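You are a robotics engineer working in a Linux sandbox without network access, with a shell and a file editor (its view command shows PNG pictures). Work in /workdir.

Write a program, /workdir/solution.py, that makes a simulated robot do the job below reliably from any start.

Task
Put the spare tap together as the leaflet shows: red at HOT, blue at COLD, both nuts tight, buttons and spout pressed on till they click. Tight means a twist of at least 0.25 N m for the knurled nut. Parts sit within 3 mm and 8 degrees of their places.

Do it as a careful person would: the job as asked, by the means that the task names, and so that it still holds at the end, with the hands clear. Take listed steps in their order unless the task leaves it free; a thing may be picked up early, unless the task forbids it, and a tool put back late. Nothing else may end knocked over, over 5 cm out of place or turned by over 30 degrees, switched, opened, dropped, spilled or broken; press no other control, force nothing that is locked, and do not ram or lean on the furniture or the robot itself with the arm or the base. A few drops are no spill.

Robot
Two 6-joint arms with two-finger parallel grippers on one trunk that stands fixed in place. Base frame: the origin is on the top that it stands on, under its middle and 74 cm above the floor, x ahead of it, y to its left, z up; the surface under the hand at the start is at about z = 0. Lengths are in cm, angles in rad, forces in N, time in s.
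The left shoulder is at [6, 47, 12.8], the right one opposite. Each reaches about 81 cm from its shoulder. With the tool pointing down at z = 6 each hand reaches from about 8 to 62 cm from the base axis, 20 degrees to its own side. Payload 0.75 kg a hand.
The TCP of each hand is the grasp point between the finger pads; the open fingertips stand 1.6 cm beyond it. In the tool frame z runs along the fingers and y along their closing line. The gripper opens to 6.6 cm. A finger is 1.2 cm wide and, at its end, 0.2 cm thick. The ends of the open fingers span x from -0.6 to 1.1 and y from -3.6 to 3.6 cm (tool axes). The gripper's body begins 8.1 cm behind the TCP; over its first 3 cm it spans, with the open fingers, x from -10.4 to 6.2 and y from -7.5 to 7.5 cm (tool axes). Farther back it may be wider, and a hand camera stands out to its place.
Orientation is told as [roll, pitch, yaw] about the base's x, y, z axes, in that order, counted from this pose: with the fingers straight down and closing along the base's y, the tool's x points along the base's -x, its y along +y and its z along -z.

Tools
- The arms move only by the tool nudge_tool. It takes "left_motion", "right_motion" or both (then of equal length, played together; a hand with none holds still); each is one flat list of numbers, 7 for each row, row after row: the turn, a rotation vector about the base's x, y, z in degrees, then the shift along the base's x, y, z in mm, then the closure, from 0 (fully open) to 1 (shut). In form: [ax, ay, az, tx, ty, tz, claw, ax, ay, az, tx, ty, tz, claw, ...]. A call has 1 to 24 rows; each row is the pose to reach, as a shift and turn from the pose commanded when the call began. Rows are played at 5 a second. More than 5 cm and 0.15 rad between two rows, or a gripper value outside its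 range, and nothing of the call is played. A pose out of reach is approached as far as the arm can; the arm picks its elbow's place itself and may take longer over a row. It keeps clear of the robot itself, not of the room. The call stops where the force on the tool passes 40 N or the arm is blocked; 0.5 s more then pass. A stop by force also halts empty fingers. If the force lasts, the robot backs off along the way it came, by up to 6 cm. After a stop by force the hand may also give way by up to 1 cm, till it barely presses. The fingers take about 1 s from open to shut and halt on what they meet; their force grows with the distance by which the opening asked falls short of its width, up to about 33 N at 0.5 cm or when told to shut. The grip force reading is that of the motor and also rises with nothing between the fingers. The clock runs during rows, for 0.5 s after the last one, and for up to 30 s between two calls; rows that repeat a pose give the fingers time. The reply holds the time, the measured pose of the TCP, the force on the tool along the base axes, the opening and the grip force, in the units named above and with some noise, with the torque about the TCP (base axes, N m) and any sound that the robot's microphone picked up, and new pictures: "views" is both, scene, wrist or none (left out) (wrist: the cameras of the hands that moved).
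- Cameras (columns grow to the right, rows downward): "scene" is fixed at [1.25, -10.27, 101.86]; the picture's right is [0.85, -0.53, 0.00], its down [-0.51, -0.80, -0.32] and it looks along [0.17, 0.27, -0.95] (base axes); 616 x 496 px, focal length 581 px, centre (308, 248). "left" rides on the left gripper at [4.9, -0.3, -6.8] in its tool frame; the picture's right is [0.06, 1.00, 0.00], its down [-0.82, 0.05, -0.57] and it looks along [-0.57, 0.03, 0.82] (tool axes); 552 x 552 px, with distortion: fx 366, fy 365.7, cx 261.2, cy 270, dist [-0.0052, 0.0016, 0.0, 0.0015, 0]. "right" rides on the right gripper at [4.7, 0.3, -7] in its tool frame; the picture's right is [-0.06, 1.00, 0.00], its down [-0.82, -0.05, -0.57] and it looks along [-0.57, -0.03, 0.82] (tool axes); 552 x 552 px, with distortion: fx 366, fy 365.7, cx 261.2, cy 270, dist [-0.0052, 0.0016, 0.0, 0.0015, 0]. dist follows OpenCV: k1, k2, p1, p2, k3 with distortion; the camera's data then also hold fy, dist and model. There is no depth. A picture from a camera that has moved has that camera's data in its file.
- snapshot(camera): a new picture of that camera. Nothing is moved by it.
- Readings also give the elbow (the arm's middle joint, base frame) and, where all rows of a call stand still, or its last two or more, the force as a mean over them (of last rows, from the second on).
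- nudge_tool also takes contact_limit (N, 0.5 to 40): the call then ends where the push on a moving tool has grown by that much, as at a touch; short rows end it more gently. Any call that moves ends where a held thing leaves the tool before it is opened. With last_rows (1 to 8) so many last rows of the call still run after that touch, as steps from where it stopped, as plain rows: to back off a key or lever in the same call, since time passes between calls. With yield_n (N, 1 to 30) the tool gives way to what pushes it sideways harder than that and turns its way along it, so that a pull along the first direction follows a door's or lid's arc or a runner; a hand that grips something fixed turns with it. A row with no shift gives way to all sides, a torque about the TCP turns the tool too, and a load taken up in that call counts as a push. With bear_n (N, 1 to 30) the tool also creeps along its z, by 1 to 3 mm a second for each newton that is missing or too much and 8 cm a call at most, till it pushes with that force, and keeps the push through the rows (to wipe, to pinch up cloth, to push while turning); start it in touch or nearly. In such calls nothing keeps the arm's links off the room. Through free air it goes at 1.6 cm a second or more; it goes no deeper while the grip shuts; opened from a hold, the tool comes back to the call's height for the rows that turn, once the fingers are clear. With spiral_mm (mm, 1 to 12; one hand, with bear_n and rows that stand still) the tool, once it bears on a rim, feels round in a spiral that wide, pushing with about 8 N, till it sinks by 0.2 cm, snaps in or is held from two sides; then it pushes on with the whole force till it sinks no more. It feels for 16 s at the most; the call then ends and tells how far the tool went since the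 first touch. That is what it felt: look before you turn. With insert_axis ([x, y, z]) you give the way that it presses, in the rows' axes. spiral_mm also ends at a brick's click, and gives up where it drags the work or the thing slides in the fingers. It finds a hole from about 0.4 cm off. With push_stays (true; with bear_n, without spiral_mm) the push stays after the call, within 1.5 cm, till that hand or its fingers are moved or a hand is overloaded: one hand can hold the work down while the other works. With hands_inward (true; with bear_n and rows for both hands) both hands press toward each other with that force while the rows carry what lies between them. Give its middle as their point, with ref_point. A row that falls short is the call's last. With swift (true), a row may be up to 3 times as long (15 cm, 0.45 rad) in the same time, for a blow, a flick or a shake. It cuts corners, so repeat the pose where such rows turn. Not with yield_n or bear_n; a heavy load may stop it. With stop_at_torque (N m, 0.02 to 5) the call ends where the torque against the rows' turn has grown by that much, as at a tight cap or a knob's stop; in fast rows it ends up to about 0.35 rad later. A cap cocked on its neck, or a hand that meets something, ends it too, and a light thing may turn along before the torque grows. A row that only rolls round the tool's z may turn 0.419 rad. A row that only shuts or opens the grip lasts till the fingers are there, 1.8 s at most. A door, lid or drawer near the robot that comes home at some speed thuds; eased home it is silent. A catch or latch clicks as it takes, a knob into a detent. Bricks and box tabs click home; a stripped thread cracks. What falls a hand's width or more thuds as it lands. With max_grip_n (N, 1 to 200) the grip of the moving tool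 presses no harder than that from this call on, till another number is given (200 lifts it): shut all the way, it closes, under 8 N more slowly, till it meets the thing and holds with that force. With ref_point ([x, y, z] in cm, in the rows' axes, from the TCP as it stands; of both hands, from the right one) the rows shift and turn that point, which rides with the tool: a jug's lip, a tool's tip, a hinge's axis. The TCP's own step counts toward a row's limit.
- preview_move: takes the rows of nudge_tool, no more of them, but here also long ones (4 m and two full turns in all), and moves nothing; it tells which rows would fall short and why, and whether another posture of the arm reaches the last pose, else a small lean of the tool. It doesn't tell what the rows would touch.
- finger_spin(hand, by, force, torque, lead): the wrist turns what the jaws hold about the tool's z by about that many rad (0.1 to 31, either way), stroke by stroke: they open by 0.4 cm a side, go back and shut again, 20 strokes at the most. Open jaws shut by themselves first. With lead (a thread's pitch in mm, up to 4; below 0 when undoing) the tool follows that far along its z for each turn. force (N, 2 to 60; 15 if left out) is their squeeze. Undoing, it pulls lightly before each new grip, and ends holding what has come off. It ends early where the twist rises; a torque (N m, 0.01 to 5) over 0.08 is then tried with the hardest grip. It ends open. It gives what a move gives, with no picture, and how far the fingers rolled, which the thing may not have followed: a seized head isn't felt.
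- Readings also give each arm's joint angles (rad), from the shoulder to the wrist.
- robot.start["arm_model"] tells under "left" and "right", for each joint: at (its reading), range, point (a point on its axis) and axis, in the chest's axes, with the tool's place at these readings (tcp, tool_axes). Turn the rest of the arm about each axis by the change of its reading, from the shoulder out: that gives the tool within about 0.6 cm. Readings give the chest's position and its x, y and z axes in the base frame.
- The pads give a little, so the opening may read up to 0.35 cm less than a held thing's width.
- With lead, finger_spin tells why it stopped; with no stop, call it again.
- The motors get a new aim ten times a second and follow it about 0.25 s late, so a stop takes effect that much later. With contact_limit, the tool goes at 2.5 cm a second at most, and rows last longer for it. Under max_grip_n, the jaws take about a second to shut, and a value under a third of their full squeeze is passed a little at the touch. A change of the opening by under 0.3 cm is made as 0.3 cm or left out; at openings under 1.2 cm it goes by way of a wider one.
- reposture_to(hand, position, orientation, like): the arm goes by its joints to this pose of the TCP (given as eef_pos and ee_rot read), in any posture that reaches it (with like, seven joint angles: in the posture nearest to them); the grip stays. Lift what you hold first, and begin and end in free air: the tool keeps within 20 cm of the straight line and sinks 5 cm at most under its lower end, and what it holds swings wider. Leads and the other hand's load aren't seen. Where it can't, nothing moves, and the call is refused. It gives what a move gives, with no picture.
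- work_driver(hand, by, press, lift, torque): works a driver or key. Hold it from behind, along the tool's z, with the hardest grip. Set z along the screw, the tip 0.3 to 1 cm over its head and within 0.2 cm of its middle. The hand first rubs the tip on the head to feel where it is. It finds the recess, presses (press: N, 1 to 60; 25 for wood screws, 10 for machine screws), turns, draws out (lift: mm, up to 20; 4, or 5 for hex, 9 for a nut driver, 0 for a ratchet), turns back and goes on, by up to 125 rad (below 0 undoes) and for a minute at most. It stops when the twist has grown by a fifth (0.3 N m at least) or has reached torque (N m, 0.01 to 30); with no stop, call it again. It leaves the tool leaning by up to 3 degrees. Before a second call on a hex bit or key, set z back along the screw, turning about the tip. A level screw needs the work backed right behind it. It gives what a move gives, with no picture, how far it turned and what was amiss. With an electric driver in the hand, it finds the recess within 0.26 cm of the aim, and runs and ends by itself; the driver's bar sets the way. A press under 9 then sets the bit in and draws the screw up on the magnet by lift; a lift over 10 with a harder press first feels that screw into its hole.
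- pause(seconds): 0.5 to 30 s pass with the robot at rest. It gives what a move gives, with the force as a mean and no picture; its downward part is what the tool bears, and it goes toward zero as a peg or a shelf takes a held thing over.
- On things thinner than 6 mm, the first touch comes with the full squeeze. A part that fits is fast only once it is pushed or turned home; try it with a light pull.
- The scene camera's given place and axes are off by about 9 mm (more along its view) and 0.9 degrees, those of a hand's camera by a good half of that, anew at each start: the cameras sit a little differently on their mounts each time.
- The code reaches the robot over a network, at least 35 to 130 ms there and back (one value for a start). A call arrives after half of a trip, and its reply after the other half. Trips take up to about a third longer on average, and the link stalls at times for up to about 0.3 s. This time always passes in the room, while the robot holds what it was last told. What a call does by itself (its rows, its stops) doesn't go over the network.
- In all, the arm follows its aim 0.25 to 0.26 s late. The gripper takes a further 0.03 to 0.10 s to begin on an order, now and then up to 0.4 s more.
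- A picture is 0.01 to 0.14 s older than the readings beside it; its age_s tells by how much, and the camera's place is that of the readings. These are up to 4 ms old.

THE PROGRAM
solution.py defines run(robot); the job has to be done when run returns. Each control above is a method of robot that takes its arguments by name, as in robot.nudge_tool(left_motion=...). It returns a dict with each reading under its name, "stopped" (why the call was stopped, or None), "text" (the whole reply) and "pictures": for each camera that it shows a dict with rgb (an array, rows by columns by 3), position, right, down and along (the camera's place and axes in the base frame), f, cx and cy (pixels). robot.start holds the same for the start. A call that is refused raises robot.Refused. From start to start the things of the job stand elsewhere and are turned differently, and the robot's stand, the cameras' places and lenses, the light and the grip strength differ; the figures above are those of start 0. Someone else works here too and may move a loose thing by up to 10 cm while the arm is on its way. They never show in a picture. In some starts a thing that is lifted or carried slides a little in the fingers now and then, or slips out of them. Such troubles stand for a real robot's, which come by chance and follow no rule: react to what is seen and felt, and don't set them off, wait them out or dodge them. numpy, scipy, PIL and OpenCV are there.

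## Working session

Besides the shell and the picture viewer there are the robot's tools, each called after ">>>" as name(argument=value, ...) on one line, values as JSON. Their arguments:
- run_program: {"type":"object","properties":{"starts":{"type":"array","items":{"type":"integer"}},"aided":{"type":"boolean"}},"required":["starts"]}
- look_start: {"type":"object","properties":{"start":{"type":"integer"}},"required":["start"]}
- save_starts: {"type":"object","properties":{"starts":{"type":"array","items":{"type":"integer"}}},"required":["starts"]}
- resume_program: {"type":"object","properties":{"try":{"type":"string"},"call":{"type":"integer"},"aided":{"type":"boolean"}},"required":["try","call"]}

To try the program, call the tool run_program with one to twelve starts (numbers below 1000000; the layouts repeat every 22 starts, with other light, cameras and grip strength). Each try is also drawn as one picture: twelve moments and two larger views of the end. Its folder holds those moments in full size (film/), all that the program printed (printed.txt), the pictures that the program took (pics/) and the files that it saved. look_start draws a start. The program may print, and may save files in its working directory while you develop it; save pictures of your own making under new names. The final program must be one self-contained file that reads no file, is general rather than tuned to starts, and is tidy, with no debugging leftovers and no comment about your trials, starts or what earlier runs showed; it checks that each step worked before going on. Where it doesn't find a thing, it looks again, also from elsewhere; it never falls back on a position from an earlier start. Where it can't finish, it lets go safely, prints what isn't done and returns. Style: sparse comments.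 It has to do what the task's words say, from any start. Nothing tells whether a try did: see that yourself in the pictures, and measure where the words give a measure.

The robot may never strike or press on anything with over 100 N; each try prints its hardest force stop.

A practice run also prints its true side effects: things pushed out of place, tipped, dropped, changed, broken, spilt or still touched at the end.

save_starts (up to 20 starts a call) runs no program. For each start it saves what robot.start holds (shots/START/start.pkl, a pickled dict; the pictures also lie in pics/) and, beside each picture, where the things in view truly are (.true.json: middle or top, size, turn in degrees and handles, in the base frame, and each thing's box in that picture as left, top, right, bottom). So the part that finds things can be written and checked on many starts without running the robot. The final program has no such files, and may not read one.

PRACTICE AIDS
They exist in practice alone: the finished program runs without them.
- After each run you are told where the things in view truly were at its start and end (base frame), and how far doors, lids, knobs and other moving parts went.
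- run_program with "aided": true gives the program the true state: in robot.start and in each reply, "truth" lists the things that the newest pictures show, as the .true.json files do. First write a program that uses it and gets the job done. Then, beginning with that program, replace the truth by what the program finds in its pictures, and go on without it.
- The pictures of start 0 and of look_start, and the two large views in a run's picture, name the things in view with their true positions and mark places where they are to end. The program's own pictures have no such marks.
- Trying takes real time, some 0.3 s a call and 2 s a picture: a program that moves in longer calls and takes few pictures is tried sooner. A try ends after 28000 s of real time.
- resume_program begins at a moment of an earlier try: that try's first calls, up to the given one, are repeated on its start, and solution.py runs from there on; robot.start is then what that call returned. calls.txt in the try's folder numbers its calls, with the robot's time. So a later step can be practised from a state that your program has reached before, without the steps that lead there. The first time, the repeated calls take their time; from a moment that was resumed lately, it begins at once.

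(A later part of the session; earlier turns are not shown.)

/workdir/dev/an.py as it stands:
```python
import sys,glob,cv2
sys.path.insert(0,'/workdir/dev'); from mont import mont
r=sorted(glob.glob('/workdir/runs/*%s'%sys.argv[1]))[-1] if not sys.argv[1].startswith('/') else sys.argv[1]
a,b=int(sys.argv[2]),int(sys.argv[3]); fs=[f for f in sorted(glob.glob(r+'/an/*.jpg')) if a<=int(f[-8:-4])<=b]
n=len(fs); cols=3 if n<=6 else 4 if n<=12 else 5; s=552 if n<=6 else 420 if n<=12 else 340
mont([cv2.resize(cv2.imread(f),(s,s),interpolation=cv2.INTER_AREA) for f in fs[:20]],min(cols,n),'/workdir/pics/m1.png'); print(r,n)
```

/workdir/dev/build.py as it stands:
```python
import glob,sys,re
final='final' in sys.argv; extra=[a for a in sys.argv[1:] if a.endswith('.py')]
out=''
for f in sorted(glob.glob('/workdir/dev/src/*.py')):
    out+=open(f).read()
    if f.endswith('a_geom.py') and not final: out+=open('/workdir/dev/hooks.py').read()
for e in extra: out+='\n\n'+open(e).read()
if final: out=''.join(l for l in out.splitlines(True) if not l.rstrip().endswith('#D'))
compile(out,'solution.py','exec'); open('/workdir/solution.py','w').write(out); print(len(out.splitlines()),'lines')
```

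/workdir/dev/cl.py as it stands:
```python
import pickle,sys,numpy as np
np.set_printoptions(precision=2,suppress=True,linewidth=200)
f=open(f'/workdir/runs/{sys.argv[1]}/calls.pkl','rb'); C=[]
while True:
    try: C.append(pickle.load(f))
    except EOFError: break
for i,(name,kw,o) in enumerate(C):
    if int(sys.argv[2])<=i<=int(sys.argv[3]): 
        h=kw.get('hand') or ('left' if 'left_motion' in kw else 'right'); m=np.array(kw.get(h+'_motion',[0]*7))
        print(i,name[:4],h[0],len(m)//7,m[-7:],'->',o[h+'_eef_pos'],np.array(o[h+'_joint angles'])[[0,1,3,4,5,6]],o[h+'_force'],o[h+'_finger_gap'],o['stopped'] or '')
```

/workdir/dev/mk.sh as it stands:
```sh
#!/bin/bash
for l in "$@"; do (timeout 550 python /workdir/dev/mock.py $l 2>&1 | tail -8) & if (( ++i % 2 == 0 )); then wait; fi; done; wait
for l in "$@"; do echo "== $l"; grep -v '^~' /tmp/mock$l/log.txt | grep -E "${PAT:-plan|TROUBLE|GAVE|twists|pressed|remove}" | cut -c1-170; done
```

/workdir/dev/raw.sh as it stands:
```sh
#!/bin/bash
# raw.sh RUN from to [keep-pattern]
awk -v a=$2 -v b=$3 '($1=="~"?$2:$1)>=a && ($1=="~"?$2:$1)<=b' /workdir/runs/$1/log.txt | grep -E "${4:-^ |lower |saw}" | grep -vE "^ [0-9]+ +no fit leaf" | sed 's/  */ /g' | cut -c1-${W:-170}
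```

```bash
cd /workdir && python dev/build.py && cat dev/N && timeout 500 dev/mk.sh 2 2 2>&1 | tail -12 | cut -c1-200
```

```text
2117 lines
12
 185 plan nut [ 25.59 -15.28   0.8 ] 68 168 cost 0.8 ('right', 0, array([35.05,  0.04,  5.5 ]), True)
 271 twists [0.0, np.float64(0.4), np.float64(0.4), np.float64(0.4), np.float64(0.4), np.float64(0.4), np.float64(0.4), np.float64(0.4), np.float64(0.4), np.float64(0.4),
 297 twists [0.0, np.float64(0.4), np.float64(0.4), np.float64(0.4), np.float64(0.4), np.float64(0.4), np.float64(0.4), np.float64(0.4), np.float64(0.4), np.float64(0.4),
 377 TROUBLE the nut was not found
 452 TROUBLE the nut was not found
 521 TROUBLE the nut was not found
 590 TROUBLE the nut was not found
 659 TROUBLE the nut was not found
 731 TROUBLE the nut was not found
 808 TROUBLE the nut was not found
 875 TROUBLE the nut was not found
 875 GAVE UP the nut was not found
```

```bash
cd /workdir && cat dev/mk.sh; ls /tmp/mock* /tmp/mk* 2>/dev/null | head; 
```

```text
#!/bin/bash
for l in "$@"; do (timeout 550 python /workdir/dev/mock.py $l 2>&1 | tail -8) & if (( ++i % 2 == 0 )); then wait; fi; done; wait
for l in "$@"; do echo "== $l"; grep -v '^~' /tmp/mock$l/log.txt | grep -E "${PAT:-plan|TROUBLE|GAVE|twists|pressed|remove}" | cut -c1-170; done
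/tmp/mock0:
an
calls.pkl
ck
log.txt
states.pkl

/tmp/mock10:
an
calls.pkl
```

```bash
cd /workdir && grep -v '^~' /tmp/mock2/log.txt | cut -c1-150 | sed -n 1,400p | grep -E "new|remove|placed|plan|nut grip|turned|TROUBLE" | head -60; grep -n "nut" dev/mock.py | cut -c1-220 | head
```

```text
 26 new cover [11.78  5.19  1.65] yaw 59 tilt 0 q 0.98 trust 0.84
 26 new handle [ 14.85 -11.3    1.05] yaw 65 tilt 0 q 0.97 trust 0.79
 26 new flange [ 14.81 -27.23   0.65] yaw 78 tilt 0 q 0.97 trust 0.72
 26 new nut [ 25.56 -15.37   0.8 ] yaw 0 tilt 0 q 0.96 trust 0.76
 26 new red cartridge [ 25.5  -24.27   3.13] yaw -1 tilt 0 q 0.80 trust 0.59
 26 new red button [28.55  6.84  0.58] yaw 0 tilt 0 q 0.94 trust 0.78
 26 new blue cartridge [17.4  -2.2   3.13] yaw 22 tilt 0 q 0.81 trust 0.69
 28 new spout stand [ 35.62 -37.41   1.65] yaw 93 tilt 0 q 0.95 trust 0.79
 28 new spout [ 30.86 -45.83   2.63] yaw -12 tilt 90 q 0.98 trust 0.81
 31 new handle [32.35 13.78  1.05] yaw 0 tilt 0 q 0.98 trust 0.78
 31 new cover [49.84 24.12  1.65] yaw 49 tilt 0 q 0.98 trust 0.76
 31 new blue button [27.43 23.78  0.58] yaw -0 tilt 0 q 0.93 trust 0.76
 94 plan red cartridge [ 25.51 -24.18   3.13] 28 56 cost 0.5 ('right', 0, array([35.05,  0.03,  4.5 ]), True)
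 126 placed red cartridge False [-0.  0. -0.  0. -0.  0.]
 126 plan blue cartridge [17.47 -2.11  3.13] 48 28 cost 0.2 ('right', 0, array([ 35.09, -19.96,   4.5 ]), True)
 185 placed blue cartridge False [ 0. -0. -0.  0.  0.  0.]
 185 plan nut [ 25.59 -15.28   0.8 ] 68 168 cost 0.8 ('right', 0, array([35.05,  0.04,  5.5 ]), True)
 221 placed nut True [ 0.03 -0.46 -0.02  0.27  0.04  0.03]
 227 nut grip 3.7636363636363637 [-0.04  9.99  7.19]
 229 turned 0.14 0.0 [-0.03 10.02  7.19] [0. 0. 0.] 3.7636363636363637
 230 turned 2.91 0.0 [-0.03  9.99  7.19] [0. 0. 0.] 3.7636363636363637
 235 nut grip 3.7636363636363637 [-0.07  9.94  7.06]
 237 turned 0.14 0.0 [-0.06  9.97  7.06] [0. 0. 0.] 3.7636363636363637
 238 turned 2.91 0.0 [-0.06  9.94  7.06] [0. 0. 0.] 3.7636363636363637
 243 nut grip 3.7636363636363637 [-0.06  9.96  7.01]
 245 turned 0.13 0.0 [-0.05  9.99  7.01] [0. 0. 0.] 3.7636363636363637
 246 turned 2.91 0.0 [-0.05  9.96  7.01] [0. 0. 0.] 3.7636363636363637
 250 nut grip 3.7636363636363637 [-0.04  9.99  6.92]
 252 turned 0.14 0.4 [-0.03 10.01  6.92] [0. 0. 0.] 3.7636363636363637
 276 nut grip 3.7636363636363637 [-0.07  9.94  6.84]
 278 turned 0.14 0.4 [-0.06  9.96  6.84] [0. 0. 0.] 3.7636363636363637
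 377 TROUBLE the nut was not found
 452 TROUBLE the nut was not found
 521 TROUBLE the nut was not found
 590 TROUBLE the nut was not found
 659 TROUBLE the nut was not found
 731 TROUBLE the nut was not found
 808 TROUBLE the nut was not found
 875 TROUBLE the nut was not found
6:KN={'red cartridge':RED_CARTRIDGE,'blue cartridge':BLUE_CARTRIDGE,'valve cover':COVER,'square handle':HANDLE,'knurled nut':NUT,'red button':RED_BUTTON,'blue button':BLUE_BUTTON,'spout flange':FLANGE,'tap spout':SPOUT,'
```

```bash
cd /workdir && grep " new nut" runs/020_start68/log.txt | head -4; sed -n 1,20p dev/mock.py | cut -c1-250
```

```text
 27 new nut [ 26.02 -15.52   0.8 ] yaw -0 tilt 0 q 0.88 trust 0.69
 32 new nut [ 34.19 -10.56   0.8 ] yaw -0 tilt 0 q 0.89 trust 0.70
# crude stand-in for the robot, only to catch logic errors before a real try
import sys,os,json,pickle,runpy,time
lay=int(sys.argv[1]); d=f'/tmp/mock{lay}'; os.system(f'rm -rf {d}'); os.makedirs(d); os.chdir(d)
S=runpy.run_path('/workdir/solution.py'); globals().update({k:v for k,v in S.items() if not k.startswith('__')})
L=json.load(open('/workdir/dev/layouts.json'))[str(lay)]; rng=np.random.default_rng(lay)
KN={'red cartridge':RED_CARTRIDGE,'blue cartridge':BLUE_CARTRIDGE,'valve cover':COVER,'square handle':HANDLE,'knurled nut':NUT,'red button':RED_BUTTON,'blue button':BLUE_BUTTON,'spout flange':FLANGE,'tap spout':SPOUT,'cartridge stand':CARTRIDGE_STAND
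B=[]; dk=(35,-10)
for t in L:
    k=KN[t['name']]; x,y,z=t['centre']
    if k is CARTRIDGE_STAND: dk=(x+13.5,y-7)
    if k is SPOUT:
        R=turn(EZ,t['yaw']+90)@(turn(EX,-90 if t['yaw']>0 else 90) if t['tilt']>45 else turn(EY,-t['tilt'])); T=pose((x,y,z))@R@pose(-k.model.centre)
    else: T=standing(x,y,t['yaw']+(90 if k is LEAFLET else 0))
    B.append([k,T])
B.append([DECK,standing(*dk)])
COL={BRASS:(170,140,70),WHITE:(200,195,185),RED:(170,50,50),BLUE:(40,80,160),WOOD:(165,120,85),DARK:(45,43,40),HOLE:(60,50,30)}
class R:
    class Refused(Exception): pass
    def __init__(s):
        s.st=pickle.load(open(f'/workdir/shots/{lay}/start.pkl','rb')); s.A={}
```

>>> run_program(starts=[68,75,66,77,78,79,80,81,82,83,84,85])

```text
start 68: the program ran to its end; ended at 1158 s after 739 calls; force stops 0; side effects: none; picture: runs/021_start68/film.png
truly, at the start (base frame, cm): red cartridge middle [25.4, -24.2, 3.2], turned -1.0 degrees; valve cover middle [11.8, 5.3, 1.7], turned 149.0 degrees; square handle middle [14.8, -11.3, 1.1], turned -115.0 degrees; blue cartridge middle [17.4, -2.1, 3.2], turned -158.0 degrees; valve cover middle [49.8, 24.1, 1.7], turned -41.0 degrees; square handle middle [32.3, 13.8, 1.1], turned 90.0 degrees; spout flange middle [14.7, -27.1, 0.7], turned -102.0 degrees; knurled nut middle [34.0, -10.3, 0.8], turned -174.0 degrees; red button middle [28.6, 6.8, 0.6], turned 118.0 degrees; knurled nut middle [25.5, -15.3, 0.8], turned -85.0 degrees; blue button middle [27.4, 23.8, 0.6], turned 107.0 degrees; tap spout middle [30.7, -45.8, 2.6], turned -102.0 degrees; spout stand middle [35.5, -37.4, 1.7], turned -87.0 degrees
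truly, at the end (base frame, cm): valve cover middle [40.1, -20.0, 5.7], turned 90.0 degrees; square handle middle [40.0, -20.0, 8.8], turned -180.0 degrees; valve cover middle [40.0, -0.1, 5.7], turned 180.0 degrees; square handle middle [40.0, 0.0, 8.8], turned -90.0 degrees; spout flange middle [40.0, -10.1, 4.7], turned 180.0 degrees; red button middle [40.0, 0.0, 10.6], turned 118.0 degrees; blue button middle [40.1, -20.0, 10.6], turned 45.0 degrees; tap spout middle [35.0, -9.9, 10.8], turned -91.0 degrees; spout stand middle [35.5, -37.4, 1.7], turned -87.0 degrees

start 75: the program ran to its end; ended at 1433 s after 923 calls; force stops 2, the hardest at 40 N; side effects: none; picture: runs/021_start75/film.png
truly, at the start (base frame, cm): red cartridge middle [29.7, -12.3, 3.2], turned 94.0 degrees; valve cover middle [28.4, 27.4, 1.7], turned -113.0 degrees; square handle middle [20.2, 32.5, 1.1], turned 73.0 degrees; blue cartridge middle [51.7, 6.8, 3.2], turned -104.0 degrees; valve cover middle [48.5, 49.4, 1.7], turned 22.0 degrees; square handle middle [33.8, 44.7, 1.1], turned 10.0 degrees; spout flange middle [26.5, -23.4, 0.7], turned -17.0 degrees; knurled nut middle [11.4, 11.2, 0.8], turned -60.0 degrees; red button middle [32.9, 18.8, 0.6], turned -94.0 degrees; knurled nut middle [17.6, -4.4, 0.8], turned 52.0 degrees; blue button middle [20.0, 26.9, 0.6], turned -112.0 degrees; tap spout middle [45.0, -12.3, 2.6], turned 20.0 degrees; cartridge stand middle [26.5, 17.0, 0.7], turned -90.0 degrees; spout stand middle [42.7, -17.0, 1.7], turned -90.0 degrees; leaflet middle [65.4, 21.2, 13.3], turned -91.0 degrees
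truly, at the end (base frame, cm): valve cover middle [39.9, 20.0, 5.7], turned 0.0 degrees; square handle middle [40.0, 20.0, 8.8], turned 90.0 degrees; valve cover middle [40.1, -0.1, 5.7], turned 90.0 degrees; square handle middle [40.0, -0.1, 8.8], turned 90.0 degrees; spout flange middle [39.9, 10.1, 4.7], turned 90.0 degrees; red button middle [40.0, 20.0, 10.6], turned -130.0 degrees; blue button middle [40.0, 0.0, 10.6], turned 94.0 degrees; tap spout middle [35.0, 10.0, 10.8], turned -90.0 degrees; cartridge stand middle [26.5, 17.0, 0.7], turned -90.0 degrees

start 66: the program ran to its end; ended at 1159 s after 731 calls; force stops 0; side effects: none; picture: runs/021_start66/film.png
truly, at the start (base frame, cm): red cartridge middle [14.1, 32.8, 3.2], turned 42.0 degrees; valve cover middle [43.0, 20.9, 1.7], turned -93.0 degrees; square handle middle [16.1, 22.0, 1.1], turned 5.0 degrees; blue cartridge middle [42.9, 29.1, 3.2], turned -32.0 degrees; valve cover middle [51.2, 46.7, 1.7], turned -111.0 degrees; square handle middle [34.9, 36.5, 1.1], turned 139.0 degrees; spout flange middle [16.3, -5.7, 0.7], turned 72.0 degrees; knurled nut middle [13.0, 2.6, 0.8], turned 42.0 degrees; red button middle [37.5, 26.3, 0.6], turned 93.0 degrees; knurled nut middle [26.0, -9.1, 0.8], turned 59.0 degrees; blue button middle [22.5, 32.9, 0.6], turned 128.0 degrees; tap spout middle [38.2, -7.7, 4.3], turned 172.0 degrees; spout stand middle [37.7, -22.0, 1.7], turned -90.0 degrees; cartridge stand middle [21.5, 12.0, 0.7], turned -90.0 degrees; leaflet middle [59.6, 13.2, 13.3], turned -93.0 degrees
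truly, at the end (base frame, cm): valve cover middle [35.0, 15.0, 5.7], turned 180.0 degrees; square handle middle [35.1, 15.0, 8.8], turned 0.0 degrees; valve cover middle [35.0, -5.1, 5.7], turned 90.0 degrees; square handle middle [35.0, -5.0, 8.8], turned -90.0 degrees; spout flange middle [35.0, 4.9, 4.7], turned 90.0 degrees; red button middle [35.0, 15.0, 10.6], turned 118.0 degrees; blue button middle [35.0, -4.9, 10.6], turned -48.0 degrees; tap spout middle [30.0, 5.0, 10.8], turned -90.0 degrees; spout stand middle [37.7, -22.0, 1.7], turned -90.0 degrees

start 77: the program ran to its end; ended at 1229 s after 758 calls; force stops 0; side effects: none; picture: runs/021_start77/film.png
truly, at the start (base frame, cm): red cartridge middle [32.3, 19.1, 3.2], turned -55.0 degrees; valve cover middle [21.5, 26.7, 1.7], turned -148.0 degrees; square handle middle [42.8, 17.1, 1.1], turned 172.0 degrees; blue cartridge middle [11.0, -3.9, 3.2], turned 160.0 degrees; valve cover middle [37.9, 28.0, 1.7], turned -20.0 degrees; square handle middle [9.4, 3.5, 1.1], turned 42.0 degrees; spout flange middle [42.0, -11.0, 0.7], turned -79.0 degrees; knurled nut middle [15.2, -17.4, 0.8], turned 57.0 degrees; red button middle [27.0, 13.2, 0.6], turned 9.0 degrees; knurled nut middle [26.6, -11.8, 0.8], turned -1.0 degrees; blue button middle [0.8, 9.2, 0.6], turned -96.0 degrees; tap spout middle [32.7, -39.8, 2.1], turned 126.0 degrees; cartridge stand middle [21.5, 2.0, 0.7], turned -90.0 degrees; leaflet middle [59.2, 5.4, 13.3], turned -94.0 degrees; spout stand middle [32.4, -33.4, 1.7], turned -115.0 degrees
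truly, at the end (base frame, cm): valve cover middle [35.1, -15.0, 5.7], turned 0.0 degrees; square handle middle [35.0, 5.0, 8.8], turned -180.0 degrees; valve cover middle [34.9, 5.1, 5.7], turned -90.0 degrees; square handle middle [35.0, -15.0, 8.8], turned 90.0 degrees; spout flange middle [35.0, -4.9, 4.7], turned 90.0 degrees; red button middle [35.0, 5.0, 10.6], turned 36.0 degrees; blue button middle [35.0, -15.0, 10.6], turned -36.0 degrees; tap spout middle [30.0, -4.9, 10.8], turned -91.0 degrees; spout stand middle [32.4, -33.4, 1.7], turned -115.0 degrees

start 78: the program ran to its end; ended at 1811 s after 823 calls; force stops 0; side effects: none; picture: runs/021_start78/film.png
truly, at the start (base frame, cm): red cartridge middle [13.0, 12.7, 3.2], turned 55.0 degrees; valve cover middle [48.8, 24.0, 1.7], turned 151.0 degrees; square handle middle [39.4, 37.0, 1.1], turned -115.0 degrees; blue cartridge middle [32.9, 3.7, 3.2], turned 130.0 degrees; valve cover middle [49.7, 38.6, 1.7], turned -129.0 degrees; square handle middle [22.5, 48.4, 1.1], turned 100.0 degrees; spout flange middle [47.8, 9.9, 0.7], turned 122.0 degrees; knurled nut middle [19.2, 15.4, 0.8], turned -152.0 degrees; red button middle [30.6, 25.1, 0.6], turned -149.0 degrees; knurled nut middle [20.4, -9.8, 0.8], turned -56.0 degrees; blue button middle [15.0, 31.5, 0.6], turned 5.0 degrees; tap spout middle [41.5, -26.5, 2.7], turned -127.0 degrees; cartridge stand middle [26.5, 17.0, 0.7], turned -90.0 degrees; spout stand middle [48.4, -20.9, 1.7], turned -102.0 degrees; leaflet middle [65.5, 16.2, 13.3], turned -89.0 degrees
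truly, at the end (base frame, cm): red cartridge middle [40.0, 20.0, 7.6], turned 90.0 degrees; valve cover middle [48.8, 24.0, 1.7], turned 151.0 degrees; square handle middle [39.4, 37.0, 1.1], turned -115.0 degrees; blue cartridge middle [40.0, 0.0, 7.7], turned 91.0 degrees; valve cover middle [49.7, 38.6, 1.7], turned -129.0 degrees; square handle middle [22.5, 48.4, 1.1], turned 100.0 degrees; spout flange middle [47.8, 9.9, 0.7], turned 122.0 degrees; knurled nut middle [24.8, 15.8, 2.2], turned -145.0 degrees; red button middle [30.6, 25.1, 0.6], turned -149.0 degrees; knurled nut middle [40.0, 20.0, 5.8], turned 19.0 degrees; blue button middle [15.0, 31.5, 0.6], turned 5.0 degrees; tap spout middle [41.5, -26.5, 2.7], turned -127.0 degrees; cartridge stand middle [26.5, 17.0, 0.7], turned -90.0 degrees
Stopped because the nut was not found. Not done: nut at COLD, cover at HOT, cover at COLD, handle at HOT, handle at COLD, red button at HOT, blue button at COLD, flange, spout

start 79: the program ran to its end; ended at 1068 s after 690 calls; force stops 0; side effects: none; picture: runs/021_start79/film.png
truly, at the start (base frame, cm): red cartridge middle [9.8, 19.4, 3.2], turned -111.0 degrees; valve cover middle [27.4, 7.3, 1.7], turned -4.0 degrees; square handle middle [31.6, 27.5, 1.1], turned -85.0 degrees; blue cartridge middle [26.0, -2.1, 3.2], turned 6.0 degrees; valve cover middle [44.5, 11.9, 1.7], turned -31.0 degrees; square handle middle [56.3, 38.0, 1.1], turned 111.0 degrees; spout flange middle [19.2, -18.2, 0.7], turned 52.0 degrees; knurled nut middle [11.5, 4.1, 0.8], turned -152.0 degrees; red button middle [18.4, 19.8, 0.6], turned 88.0 degrees; knurled nut middle [23.2, -10.8, 0.8], turned -178.0 degrees; blue button middle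 [16.2, 31.5, 0.6], turned -104.0 degrees; tap spout middle [40.4, -31.8, 2.1], turned -159.0 degrees; spout stand middle [37.8, -21.7, 1.7], turned -91.0 degrees; cartridge stand middle [21.5, 12.0, 0.7], turned -90.0 degrees; leaflet middle [60.6, 10.0, 13.3], turned -92.0 degrees
truly, at the end (base frame, cm): valve cover middle [35.0, -4.9, 5.7], turned -90.0 degrees; square handle middle [35.0, 14.9, 8.8], turned -180.0 degrees; valve cover middle [35.0, 15.0, 5.7], turned -180.0 degrees; square handle middle [35.0, -5.0, 8.8], turned 90.0 degrees; spout flange middle [35.0, 5.1, 4.7], turned -90.0 degrees; red button middle [35.0, 14.9, 10.6], turned 96.0 degrees; blue button middle [35.0, -5.0, 10.6], turned 40.0 degrees; tap spout middle [30.0, 5.0, 10.8], turned -90.0 degrees; spout stand middle [37.8, -21.7, 1.7], turned -91.0 degrees

start 80: the program ran to its end; ended at 1338 s after 812 calls; force stops 0; side effects: none; picture: runs/021_start80/film.png
truly, at the start (base frame, cm): red cartridge middle [26.5, 11.4, 3.2], turned 85.0 degrees; valve cover middle [53.7, 46.0, 1.7], turned -140.0 degrees; square handle middle [30.0, 43.0, 1.1], turned -93.0 degrees; blue cartridge middle [20.3, 30.0, 3.2], turned -63.0 degrees; valve cover middle [31.1, 25.2, 1.7], turned -14.0 degrees; square handle middle [28.4, 33.9, 1.1], turned 71.0 degrees; spout flange middle [23.9, -25.3, 0.7], turned -64.0 degrees; knurled nut middle [15.4, 5.9, 0.8], turned 10.0 degrees; red button middle [15.6, 28.1, 0.6], turned 57.0 degrees; knurled nut middle [14.6, -14.3, 0.8], turned 66.0 degrees; blue button middle [18.2, 37.0, 0.6], turned 77.0 degrees; tap spout middle [30.1, -8.5, 2.1], turned 93.0 degrees; spout stand middle [37.7, -22.0, 1.7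], turned -90.0 degrees; cartridge stand middle [21.5, 12.0, 0.7], turned -90.0 degrees; leaflet middle [56.5, 15.1, 13.3], turned -99.0 degrees
truly, at the end (base frame, cm): valve cover middle [35.0, -5.1, 5.7], turned -90.0 degrees; square handle middle [35.1, -5.1, 8.8], turned 0.0 degrees; valve cover middle [35.1, 15.0, 5.7], turned 90.0 degrees; square handle middle [35.1, 14.9, 8.8], turned 0.0 degrees; spout flange middle [35.1, 5.1, 4.7], turned 180.0 degrees; red button middle [35.0, 15.0, 10.6], turned 87.0 degrees; blue button middle [35.0, -5.0, 10.6], turned -175.0 degrees; tap spout middle [21.1, -13.6, 7.1], turned 23.0 degrees; spout stand middle [37.7, -22.0, 1.7], turned -90.0 degrees
Stopped because the spout is not where it was. Not done: spout

start 81: the program ran to its end; ended at 419 s after 198 calls; force stops 0; side effects: none; picture: runs/021_start81/film.png
truly, at the start (base frame, cm): red cartridge middle [34.9, 25.5, 3.2], turned -131.0 degrees; valve cover middle [51.2, 36.4, 1.7], turned 119.0 degrees; square handle middle [23.8, 23.3, 1.1], turned 29.0 degrees; blue cartridge middle [49.4, -4.2, 3.2], turned -157.0 degrees; valve cover middle [48.2, 11.1, 1.7], turned -123.0 degrees; square handle middle [25.8, 42.5, 1.1], turned -151.0 degrees; spout flange middle [32.1, -6.5, 0.7], turned 178.0 degrees; knurled nut middle [21.9, 1.4, 0.8], turned 90.0 degrees; red button middle [19.8, 15.8, 0.6], turned 57.0 degrees; knurled nut middle [22.1, -15.0, 0.8], turned 58.0 degrees; blue button middle [30.8, 31.0, 0.6], turned -51.0 degrees; tap spout middle [47.1, -23.3, 6.5], turned -119.0 degrees; cartridge stand middle [26.5, 12.0, 0.7], turned -90.0 degrees; spout stand middle [49.7, -24.8, 1.7], turned -119.0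 degrees; leaflet middle [64.6, 5.4, 13.3], turned -91.0 degrees
truly, at the end (base frame, cm): red cartridge middle [34.9, 25.8, 3.2], turned -140.0 degrees; valve cover middle [51.2, 36.4, 1.7], turned 119.0 degrees; square handle middle [23.8, 23.3, 1.1], turned 29.0 degrees; blue cartridge middle [49.4, -4.2, 3.2], turned -157.0 degrees; valve cover middle [48.2, 11.1, 1.7], turned -123.0 degrees; square handle middle [25.8, 42.5, 1.1], turned -151.0 degrees; spout flange middle [32.1, -6.5, 0.7], turned 178.0 degrees; knurled nut middle [21.9, 1.4, 0.8], turned 90.0 degrees; red button middle [19.8, 15.8, 0.6], turned 57.0 degrees; knurled nut middle [22.1, -15.0, 0.8], turned 58.0 degrees; blue button middle [30.8, 31.0, 0.6], turned -51.0 degrees; tap spout middle [47.1, -23.3, 6.5], turned -119.0 degrees; spout stand middle [49.7, -24.8, 1.7], turned -119.0 degrees
Stopped because the red cartridge was not gripped. Not done: red cartridge at HOT, blue cartridge at COLD, nut at HOT, nut at COLD, cover at HOT, cover at COLD, handle at HOT, handle at COLD, red button at HOT, blue button at COLD, flange, spout

start 82: the program ran to its end; ended at 1367 s after 912 calls; force stops 0; side effects: none; picture: runs/021_start82/film.png
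truly, at the start (base frame, cm): red cartridge middle [24.0, -7.9, 3.2], turned -22.0 degrees; valve cover middle [18.2, 14.8, 1.7], turned 59.0 degrees; square handle middle [34.0, 18.2, 1.1], turned -72.0 degrees; blue cartridge middle [46.5, -8.2, 3.2], turned 83.0 degrees; valve cover middle [40.4, 27.8, 1.7], turned 11.0 degrees; square handle middle [48.4, 14.7, 1.1], turned -6.0 degrees; spout flange middle [30.8, -23.8, 0.7], turned 105.0 degrees; knurled nut middle [20.0, 4.7, 0.8], turned 96.0 degrees; red button middle [26.9, 18.5, 0.6], turned -99.0 degrees; knurled nut middle [14.4, -12.1, 0.8], turned 101.0 degrees; blue button middle [29.0, 32.1, 0.6], turned 11.0 degrees; tap spout middle [43.8, -28.1, 2.8], turned 58.0 degrees; spout stand middle [42.8, -32.0, 1.7], turned -90.0 degrees; cartridge stand middle [26.5, 2.0, 0.7], turned -90.0 degrees; leaflet middle [64.5, -6.9, 13.3], turned -90.0 degrees
truly, at the end (base frame, cm): valve cover middle [40.0, -15.0, 5.7], turned 90.0 degrees; square handle middle [40.1, -14.9, 8.8], turned -90.0 degrees; valve cover middle [40.1, 4.9, 5.7], turned -90.0 degrees; square handle middle [40.0, 5.0, 8.8], turned 0.0 degrees; spout flange middle [39.9, -5.0, 4.7], turned -90.0 degrees; red button middle [40.0, 5.0, 10.6], turned -91.0 degrees; blue button middle [40.0, -15.0, 10.6], turned -86.0 degrees; tap spout middle [35.0, -5.0, 10.8], turned -90.0 degrees; spout stand middle [42.7, -32.0, 1.7], turned -90.0 degrees

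start 83: the program ran to its end; ended at 1415 s after 863 calls; force stops 0; side effects: none; picture: runs/021_start83/film.png
truly, at the start (base frame, cm): red cartridge middle [28.2, -1.5, 3.2], turned 127.0 degrees; valve cover middle [29.8, 33.1, 1.7], turned -30.0 degrees; square handle middle [49.5, 21.6, 1.1], turned 62.0 degrees; blue cartridge middle [42.9, 2.6, 3.2], turned 29.0 degrees; valve cover middle [30.7, 21.8, 1.7], turned -94.0 degrees; square handle middle [12.4, 10.9, 1.1], turned 69.0 degrees; spout flange middle [11.8, -20.7, 0.7], turned 40.0 degrees; knurled nut middle [24.2, -7.4, 0.8], turned 15.0 degrees; red button middle [26.0, 11.0, 0.6], turned 105.0 degrees; knurled nut middle [21.9, -21.8, 0.8], turned -147.0 degrees; blue button middle [20.3, 29.9, 0.6], turned -113.0 degrees; tap spout middle [23.6, -34.7, 2.1], turned 15.0 degrees; spout stand middle [33.8, -35.4, 1.7], turned -93.0 degrees; cartridge stand middle [21.5, 2.0, 0.7], turned -90.0 degrees; leaflet middle [61.5, -8.6, 13.3], turned -90.0 degrees
truly, at the end (base frame, cm): valve cover middle [35.0, -15.0, 5.7], turned 90.0 degrees; square handle middle [35.0, 5.0, 8.8], turned -90.0 degrees; square handle middle [35.0, -14.9, 8.8], turned 90.0 degrees; spout flange middle [35.1, -5.0, 4.7], turned 90.0 degrees; blue button middle [35.0, -15.0, 10.6], turned -175.0 degrees; tap spout middle [12.6, -27.7, 2.3], turned 20.0 degrees; cartridge stand middle [21.5, 2.0, 0.7], turned -90.0 degrees; spout stand middle [33.8, -35.4, 1.7], turned -93.0 degrees
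Stopped because the arm was stopped. Not done: spout
The left hand is not clear: the arm was stopped.

start 84: the program ran to its end; ended at 1402 s after 908 calls; force stops 0; side effects: none; picture: runs/021_start84/film.png
truly, at the start (base frame, cm): red cartridge middle [44.2, 1.0, 3.2], turned -78.0 degrees; valve cover middle [36.1, 28.2, 1.7], turned -125.0 degrees; square handle middle [34.3, 18.8, 1.1], turned 54.0 degrees; blue cartridge middle [43.5, -14.3, 3.2], turned 120.0 degrees; valve cover middle [44.1, -7.2, 1.7], turned -111.0 degrees; square handle middle [3.4, 12.8, 1.1], turned 11.0 degrees; spout flange middle [8.7, -3.1, 0.7], turned 180.0 degrees; knurled nut middle [25.7, -13.4, 0.8], turned 67.0 degrees; red button middle [27.5, 9.9, 0.6], turned -73.0 degrees; knurled nut middle [16.8, -11.8, 0.8], turned 154.0 degrees; blue button middle [23.3, 18.4, 0.6], turned 179.0 degrees; tap spout middle [43.2, -40.2, 2.1], turned 101.0 degrees; spout stand middle [45.8, -33.4, 1.7], turned -108.0 degrees; cartridge stand middle [21.5, 2.0, 0.7], turned -90.0 degrees; leaflet middle [59.5, 6.1, 13.3], turned -91.0 degrees
truly, at the end (base frame, cm): valve cover middle [35.0, -15.0, 5.7], turned 0.0 degrees; square handle middle [35.0, 5.0, 8.8], turned 0.0 degrees; valve cover middle [34.9, 5.0, 5.7], turned 0.0 degrees; square handle middle [35.0, -15.0, 8.8], turned 0.0 degrees; spout flange middle [35.0, -4.9, 4.7], turned -180.0 degrees; red button middle [35.0, 4.9, 10.6], turned 46.0 degrees; blue button middle [35.0, -15.0, 10.6], turned -118.0 degrees; tap spout middle [30.0, -5.0, 10.8], turned -90.0 degrees; spout stand middle [45.8, -33.4, 1.7], turned -108.0 degrees

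start 85: the program ran to its end; ended at 1075 s after 694 calls; force stops 0; side effects: none; picture: runs/021_start85/film.png
truly, at the start (base frame, cm): red cartridge middle [47.0, 17.3, 3.2], turned 104.0 degrees; valve cover middle [45.6, 24.8, 1.7], turned 151.0 degrees; square handle middle [34.6, 39.6, 1.1], turned 124.0 degrees; blue cartridge middle [23.0, 26.0, 3.2], turned -171.0 degrees; valve cover middle [55.8, 39.4, 1.7], turned 177.0 degrees; square handle middle [23.9, 37.5, 1.1], turned -164.0 degrees; spout flange middle [25.5, -14.0, 0.7], turned 137.0 degrees; knurled nut middle [33.4, -3.8, 0.8], turned 1.0 degrees; red button middle [29.3, 24.0, 0.6], turned -70.0 degrees; knurled nut middle [16.1, -16.4, 0.8], turned 81.0 degrees; blue button middle [41.6, 35.2, 0.6], turned -166.0 degrees; tap spout middle [31.6, -32.7, 2.1], turned 128.0 degrees; cartridge stand middle [26.5, 12.0, 0.7], turned -90.0 degrees; spout stand middle [27.6, -25.8, 1.7], turned -78.0 degrees; leaflet middle [63.7, -0.6, 13.3], turned -89.0 degrees
truly, at the end (base frame, cm): valve cover middle [40.0, 15.0, 5.7], turned 90.0 degrees; square handle middle [40.1, 15.0, 8.8], turned 180.0 degrees; valve cover middle [40.1, -5.0, 5.7], turned -180.0 degrees; square handle middle [40.0, -5.0, 8.8], turned -90.0 degrees; spout flange middle [40.1, 5.0, 4.7], turned -180.0 degrees; red button middle [40.0, 15.0, 10.6], turned -21.0 degrees; blue button middle [40.0, -4.9, 10.6], turned 72.0 degrees; tap spout middle [34.7, 4.8, 10.6], turned -90.0 degrees; spout stand middle [27.6, -25.8, 1.7], turned -78.0 degrees
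```

```bash
cd /workdir && for s in 78 80 81 83 85 75; do echo "== $s"; grep -v '^~' runs/021_start$s/log.txt | grep -E "TROUBLE|GAVE|TEXT|pressed" | grep -v "torque grew" | cut -c1-170 | head -24; done
```

```text
== 78
 141 TEXT nudge_tool ['stopped in row 6 (left hand): the held thing left the tool; the commanded pose is now the measured one']
 141 TROUBLE the arm was stopped
 327 TROUBLE the nut was not found
 398 TROUBLE the nut was not found
 470 TROUBLE the nut was not found
 541 TROUBLE the nut was not found
 613 TROUBLE the nut was not found
 680 TROUBLE the nut was not found
 751 TROUBLE the nut was not found
 822 TROUBLE the nut was not found
 822 GAVE UP the nut was not found
== 80
 573 TEXT nudge_tool ['heard: snap']
 599 TEXT nudge_tool ['heard: snap']
 666 TROUBLE the spout has moved in the fingers
 667 TEXT nudge_tool ['heard: thud', 'stopped in row 11 (right hand): the held thing left the tool; the commanded pose is now the measured one']
 667 TROUBLE the arm was stopped
 692 TROUBLE the spout is not where it was
 703 TROUBLE the spout is not where it was
 776 TROUBLE the spout is not where it was
 787 TROUBLE the spout was not gripped
 790 TROUBLE the spout is not where it was
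 811 TROUBLE the spout is not where it was
 811 GAVE UP the spout is not where it was
== 81
 110 TROUBLE the red cartridge was not gripped
 123 TROUBLE the red cartridge was not gripped
 135 TROUBLE the red cartridge was not gripped
 149 TROUBLE the red cartridge was not gripped
 158 TROUBLE the red cartridge was not gripped
 168 TROUBLE the red cartridge was not gripped
 182 TROUBLE the red cartridge was not gripped
 195 TROUBLE the red cartridge was not gripped
 197 GAVE UP the red cartridge was not gripped
== 83
 393 TROUBLE the cover is not where it was
 591 TEXT nudge_tool ['heard: snap']
 655 TEXT nudge_tool ['heard: snap']
 747 TEXT nudge_tool ['stopped in row 12 (right hand): the held thing left the tool; the commanded pose is now the measured one']
 747 TROUBLE the arm was stopped
 765 TEXT nudge_tool ['stopped in row 8 (right hand): the held thing left the tool; the commanded pose is now the measured one']
 765 TROUBLE the arm was stopped
 816 TEXT nudge_tool ['stopped in row 3 (left hand): the held thing left the tool; the commanded pose is now the measured one']
 816 TROUBLE the arm was stopped
 818 TROUBLE the spout slipped out
 849 TROUBLE the spout has moved in the fingers
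 851 TROUBLE the spout has moved in the fingers
 853 TEXT nudge_tool ['stopped in row 7 (left hand): the arm was blocked; the commanded pose is now the measured one']
 853 TROUBLE the arm was stopped
 855 TEXT nudge_tool ['stopped in row 6 (left hand): the arm was blocked; the commanded pose is now the measured one']
 855 TROUBLE the arm was stopped
 856 GAVE UP the arm was stopped
 859 TROUBLE the spout has moved in the fingers
 862 TROUBLE the spout has moved in the fingers
 863 TEXT nudge_tool ['stopped in row 11 (left hand): the held thing left the tool; the commanded pose is now the measured one']
 863 TROUBLE the arm was stopped
== 85
 68 TROUBLE the blue cartridge is not where it was
 530 TEXT nudge_tool ['heard: snap']
 555 TEXT nudge_tool ['heard: snap']
 639 TEXT nudge_tool ['heard: snap']
 640 TEXT nudge_tool ['heard: pop']
== 75
 131 TROUBLE the red cartridge does not go on
 663 TEXT nudge_tool ['heard: snap']
 712 TEXT nudge_tool ['heard: snap']
 801 TEXT nudge_tool ['stopped in row 5 (right hand): the force on the tool passed its limit at 40 N (the readings are from after the stop); the commanded pose is now the
 801 TROUBLE the arm was stopped
 862 TROUBLE the spout has moved in the fingers
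 864 TEXT nudge_tool ['stopped in row 4 (right hand): the force on the tool passed its limit at 40 N (the readings are from after the stop); the commanded pose is now the
 864 TROUBLE the arm was stopped
 868 TROUBLE the spout has moved in the fingers
 920 TEXT nudge_tool ['heard: snap']
 920 pressed spout left -0.07 [ 6.9 -2.3 21.1] 1
```

```bash
cd /workdir && dev/raw.sh 021_start81 50 110 | grep -v "^~" | cut -c1-170 | head -30; python dev/an.py 021_start81 52 100
```

```text
 55 remove cartridge stand [ 48.29 -25.35 0.7 ]
 55 new cartridge stand [ 54.28 -25.41 0.7 ] yaw 61 tilt 0 q 0.76 trust 0.53
 72 no fit cartridge stand vis 1.00 bare 0.50 q 0.38 n 14 d 36
 87 no fit blue button vis 0.57 bare 0.00 q 0.83 n 6 d 42
 90 remove cartridge stand [ 54.23 -25.47 0.7 ]
 90 new cartridge stand [ 49.95 -22.26 0.7 ] yaw 151 tilt 0 q 0.57 trust 0.36
 98 CHECKPOINT 0
 98 plan red cartridge [35.01 25.71 3.14] 21 28 cost 0.1 ('left', 0, array([40.15, 15.26, 4.48]), True)
 109 pick red cartridge left [ 0.71 0.07 0.81 -0.09 0.05 -0.03] [-4.6 3. -0.8]
 110 gap 1.14 30.8
 110 TROUBLE the red cartridge was not gripped
/workdir/runs/021_start81 19
```

```bash
cd /workdir && dev/raw.sh 021_start81 98 200 | grep -E "red cart|gap|pick" | cut -c1-150 | head -50; ls runs/021_start81/an | awk -F. '$1>98' | tr '\n' ' '; cat dev/hv2.py
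```

```text
 98 plan red cartridge [35.01 25.71 3.14] 21 28 cost 0.1 ('left', 0, array([40.15, 15.26, 4.48]), True)
~ 100 saw red cartridge q 0.80 n 47 chi 0 d 17 [0.09 0.18 0.12 0.02 0.11 0.03]
~ 102 saw red cartridge q 0.86 n 70 chi 2 d 12 [-0.2 0.75 0.31 0.12 0.19 -0.47]
 109 pick red cartridge left [ 0.71 0.07 0.81 -0.09 0.05 -0.03] [-4.6 3. -0.8]
 110 gap 1.14 30.8
 110 TROUBLE the red cartridge was not gripped
 112 plan red cartridge [35.01 25.71 3.14] 21 28 cost 0.3 ('left', 0, array([40.15, 15.26, 4.48]), True)
~ 114 saw red cartridge q 0.90 n 46 chi 18 d 18 [ 2.72 0.73 0.12 -0.05 -0.17 0.21]
~ 116 saw red cartridge q 0.91 n 66 chi 7 d 12 [ 1.21 0.16 0.28 -0.06 -0.03 0.34]
 122 pick red cartridge left [-0.16 -0.32 -0.52 -0.87 0.23 0.05] [-3.5 1.8 -0.7]
 123 gap 1.16 30.8
 123 TROUBLE the red cartridge was not gripped
 125 plan red cartridge [34.98 25.89 3.16] 21 28 cost 0.3 ('left', 0, array([40.09, 15.41, 4.48]), True)
~ 128 saw red cartridge q 0.76 n 41 chi 29 d 18 [ 2.23 0.74 0.11 0.03 -0.04 -4.25]
 130 saw red cartridge q 0.82 n 62 chi 50 d 12 [ 0.96 0.65 0.1 0.1 0.11 -6.53]
 134 pick red cartridge left [-0.25 -0.06 -0.05 0.29 -0.17 -0.28] [ 0.6 -0.4 0.6]
 135 gap 1.14 31.3
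 135 TROUBLE the red cartridge was not gripped
 137 plan red cartridge [34.99 26.05 3.15] 25 28 cost 2.5 ('left', 16, array([40.04, 15.39, 4.48]), True)
~ 139 saw red cartridge q 0.84 n 45 chi 7 d 18 [ 0.88 -1.17 0.2 -0.13 0.13 -0.61]
~ 141 saw red cartridge q 0.84 n 57 chi 3 d 12 [ 0.54 -0.12 0.35 0.03 0.11 -0.74]
 148 pick red cartridge left [ 0.47 -0.03 0.74 -0.09 0.87 0.05] [-1.3 1. 0.2]
 149 gap 1.14 31.1
 149 TROUBLE the red cartridge was not gripped
 151 plan red cartridge [35.1 26.27 3.16] 26 28 cost 2.5 ('left', 16, array([40.06, 15.64, 4.48]), True)
~ 153 saw red cartridge q 0.80 n 47 chi 20 d 18 [ 2.2 -0.19 0.11 -0.18 -0.06 -1.02]
~ 155 saw red cartridge q 0.88 n 58 chi 2 d 12 [ 0.45 0.08 0.38 -0.09 0. -0.58]
 157 pick red cartridge left [ 0.06 -0.17 0.07 0.23 0.19 -0.03] [-0.7 0.3 2.2]
 158 gap 1.14 31.2
 158 TROUBLE the red cartridge was not gripped
 160 plan red cartridge [34.96 26.62 3.18] 26 28 cost 2.5 ('left', 0, array([39.88, 15.96, 4.48]), True)
~ 162 saw red cartridge q 0.82 n 48 chi 15 d 18 [ 0.44 2.32 0.02 0.07 -0.06 -1.15]
~ 164 saw red cartridge q 0.89 n 71 chi 5 d 12 [ 0.16 0.9 -0.16 0.08 -0.06 -1.05]
 167 pick red cartridge left [-0.26 0.17 0.22 -0.25 -0.27 0.02] [ 1.7 -1.1 2.7]
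 168 gap 1.14 31.1
 168 TROUBLE the red cartridge was not gripped
 170 plan red cartridge [34.74 26.58 3.2 ] 26 28 cost 2.6 ('left', 16, array([39.69, 15.87, 4.47]), True)
~ 173 saw red cartridge q 0.85 n 48 chi 17 d 18 [-1.64 0.88 0.16 0.08 0.04 -1.02]
~ 175 saw red cartridge q 0.90 n 60 chi 7 d 12 [-1.02 -0.32 0.18 0.01 0.12 -0.99]
 181 pick red cartridge left [-0.49 0.24 0.66 -0.11 0.9 -0.04] [0.4 0.8 1.1]
 182 gap 1.14 30.8
 182 TROUBLE the red cartridge was not gripped
 184 plan red cartridge [34.8 26.44 3.19] 26 28 cost 2.6 ('left', -16, array([39.77, 15.73, 4.48]), True)
~ 187 saw red cartridge q 0.92 n 59 chi 2 d 18 [-0.59 -0.7 0.07 -0.08 -0.04 -0.76]
~ 189 saw red cartridge q 0.95 n 87 chi 5 d 12 [-0.72 -0.51 -0.01 -0.13 -0.08 -1.1 ]
 194 pick red cartridge left [ 0.41 -0. 0.86 -0.54 -0.07 0.01] [-0.6 -0.1 1.4]
 195 gap 1.14 31.3
 195 TROUBLE the red cartridge was not gripped
 197 GAVE UP the red cartridge was not gripped
0100.jpg 0102.jpg 0114.jpg 0116.jpg 0128.jpg 0130.jpg 0139.jpg 0141.jpg 0153.jpg 0155.jpg 0162.jpg 0164.jpg 0173.jpg 0175.jpg 0187.jpg 0189.jpg # raw crops: python dev/hv2.py run call...
exec(open('/workdir/dev/ck.py').read())
S=states(sys.argv[1]); ims=[]; w=int(os.environ.get('WID',130))
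for c in sys.argv[2:]:
    im=cv2.imread(S[int(c)]['pic'])[::-1,::-1]; im=(255*(im/255.)**.7).astype('uint8')[350-w//2:350+w//2,280-w//2:280+w//2]
    im=cv2.resize(im,(420,420),interpolation=cv2.INTER_CUBIC); cv2.putText(im,c,(4,18),0,.6,(0,255,255),2)
    for y in range(60,420,60): cv2.line(im,(0,y),(419,y),(0,255,0),1)
    ims.append(im)
mont(ims,4,'/workdir/pics/m1.png')
```

```bash
cd /workdir && cat dev/an.py; python dev/an.py 021_start81 99 135; python dev/cl.py 021_start81 102 112 | cut -c1-170
```

```text
import sys,glob,cv2
sys.path.insert(0,'/workdir/dev'); from mont import mont
r=sorted(glob.glob('/workdir/runs/*%s'%sys.argv[1]))[-1] if not sys.argv[1].startswith('/') else sys.argv[1]
a,b=int(sys.argv[2]),int(sys.argv[3]); fs=[f for f in sorted(glob.glob(r+'/an/*.jpg')) if a<=int(f[-8:-4])<=b]
n=len(fs); cols=3 if n<=6 else 4 if n<=12 else 5; s=552 if n<=6 else 420 if n<=12 else 340
mont([cv2.resize(cv2.imread(f),(s,s),interpolation=cv2.INTER_AREA) for f in fs[:20]],min(cols,n),'/workdir/pics/m1.png'); print(r,n)
/workdir/runs/021_start81 6
102 nudg l 1 [0.   0.   0.   0.   0.   0.   0.66] -> [35.42, 25.12, 7.74] [ 0.62  0.13  1.93  0.03  1.07 -0.02] [-0.1, -0.5, 2.1] 2.3 
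103 nudg l 6 [  0.07  -0.04  -0.81   0.5   -0.08 -27.8    0.66] -> [35.61, 25.11, 5.1] [ 0.63  0.18  1.96  0.02  0.99 -0.02] [1.3, -0.5, 2.0] 2.3 
104 nudg l 2 [-0.54 -0.18  0.2  -0.97 -0.69 -3.05  0.66] -> [35.51, 25.02, 4.78] [ 0.63  0.18  1.97  0.03  0.97 -0.03] [1.1, -1.1, 2.3] 2.3 
105 nudg l 2 [ 0.43  0.07  0.61  0.32  1.16 -1.87  0.66] -> [35.52, 25.14, 4.64] [ 0.63  0.18  1.97  0.03  0.97 -0.02] [0.6, 0.1, 2.9] 2.3 
106 nudg l 2 [-0.27  0.17 -0.68 -0.67 -0.95  0.03  0.66] -> [35.37, 25.15, 4.5] [ 0.63  0.18  1.98  0.03  0.96 -0.02] [0.5, -0.8, 2.1] 2.3 
107 nudg l 2 [-0.02 -0.46 -0.18  3.37 -1.36  3.38  0.66] -> [35.4, 25.17, 4.59] [ 0.63  0.18  1.97  0.03  0.97 -0.03] [-3.8, 2.8, -1.0] 2.3 
108 nudg l 2 [-0.24  0.07  0.9   0.12 -1.    0.5   0.66] -> [35.43, 25.15, 4.6] [ 0.63  0.18  1.97  0.03  0.97 -0.01] [-3.3, 3.3, -0.8] 2.3 
109 nudg l 2 [-0.06 -0.05 -0.89  0.46 -0.51  0.77  0.66] -> [35.45, 25.13, 4.62] [ 0.63  0.18  1.97  0.03  0.97 -0.02] [-4.6, 3.0, -0.8] 2.3 
110 nudg l 7 [0. 0. 0. 0. 0. 0. 1.] -> [35.49, 25.08, 4.67] [ 0.63  0.19  1.97  0.03  0.97 -0.03] [-3.2, 2.2, -0.2] 1.14 
111 nudg l 4 [0.   0.   0.   0.   0.   0.   0.68] -> [35.52, 25.06, 4.69] [ 0.63  0.19  1.97  0.03  0.97 -0.03] [-2.3, 1.4, 0.2] 2.15 
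112 nudg l 11 [-1.13 -1.29 -0.32 -0.73 -0.21 71.13  0.68] -> [35.44, 24.94, 10.67] [ 0.63  0.09  1.87  0.03  1.16 -0.02] [0.3, -0.6, -3.8] 2.15 
```

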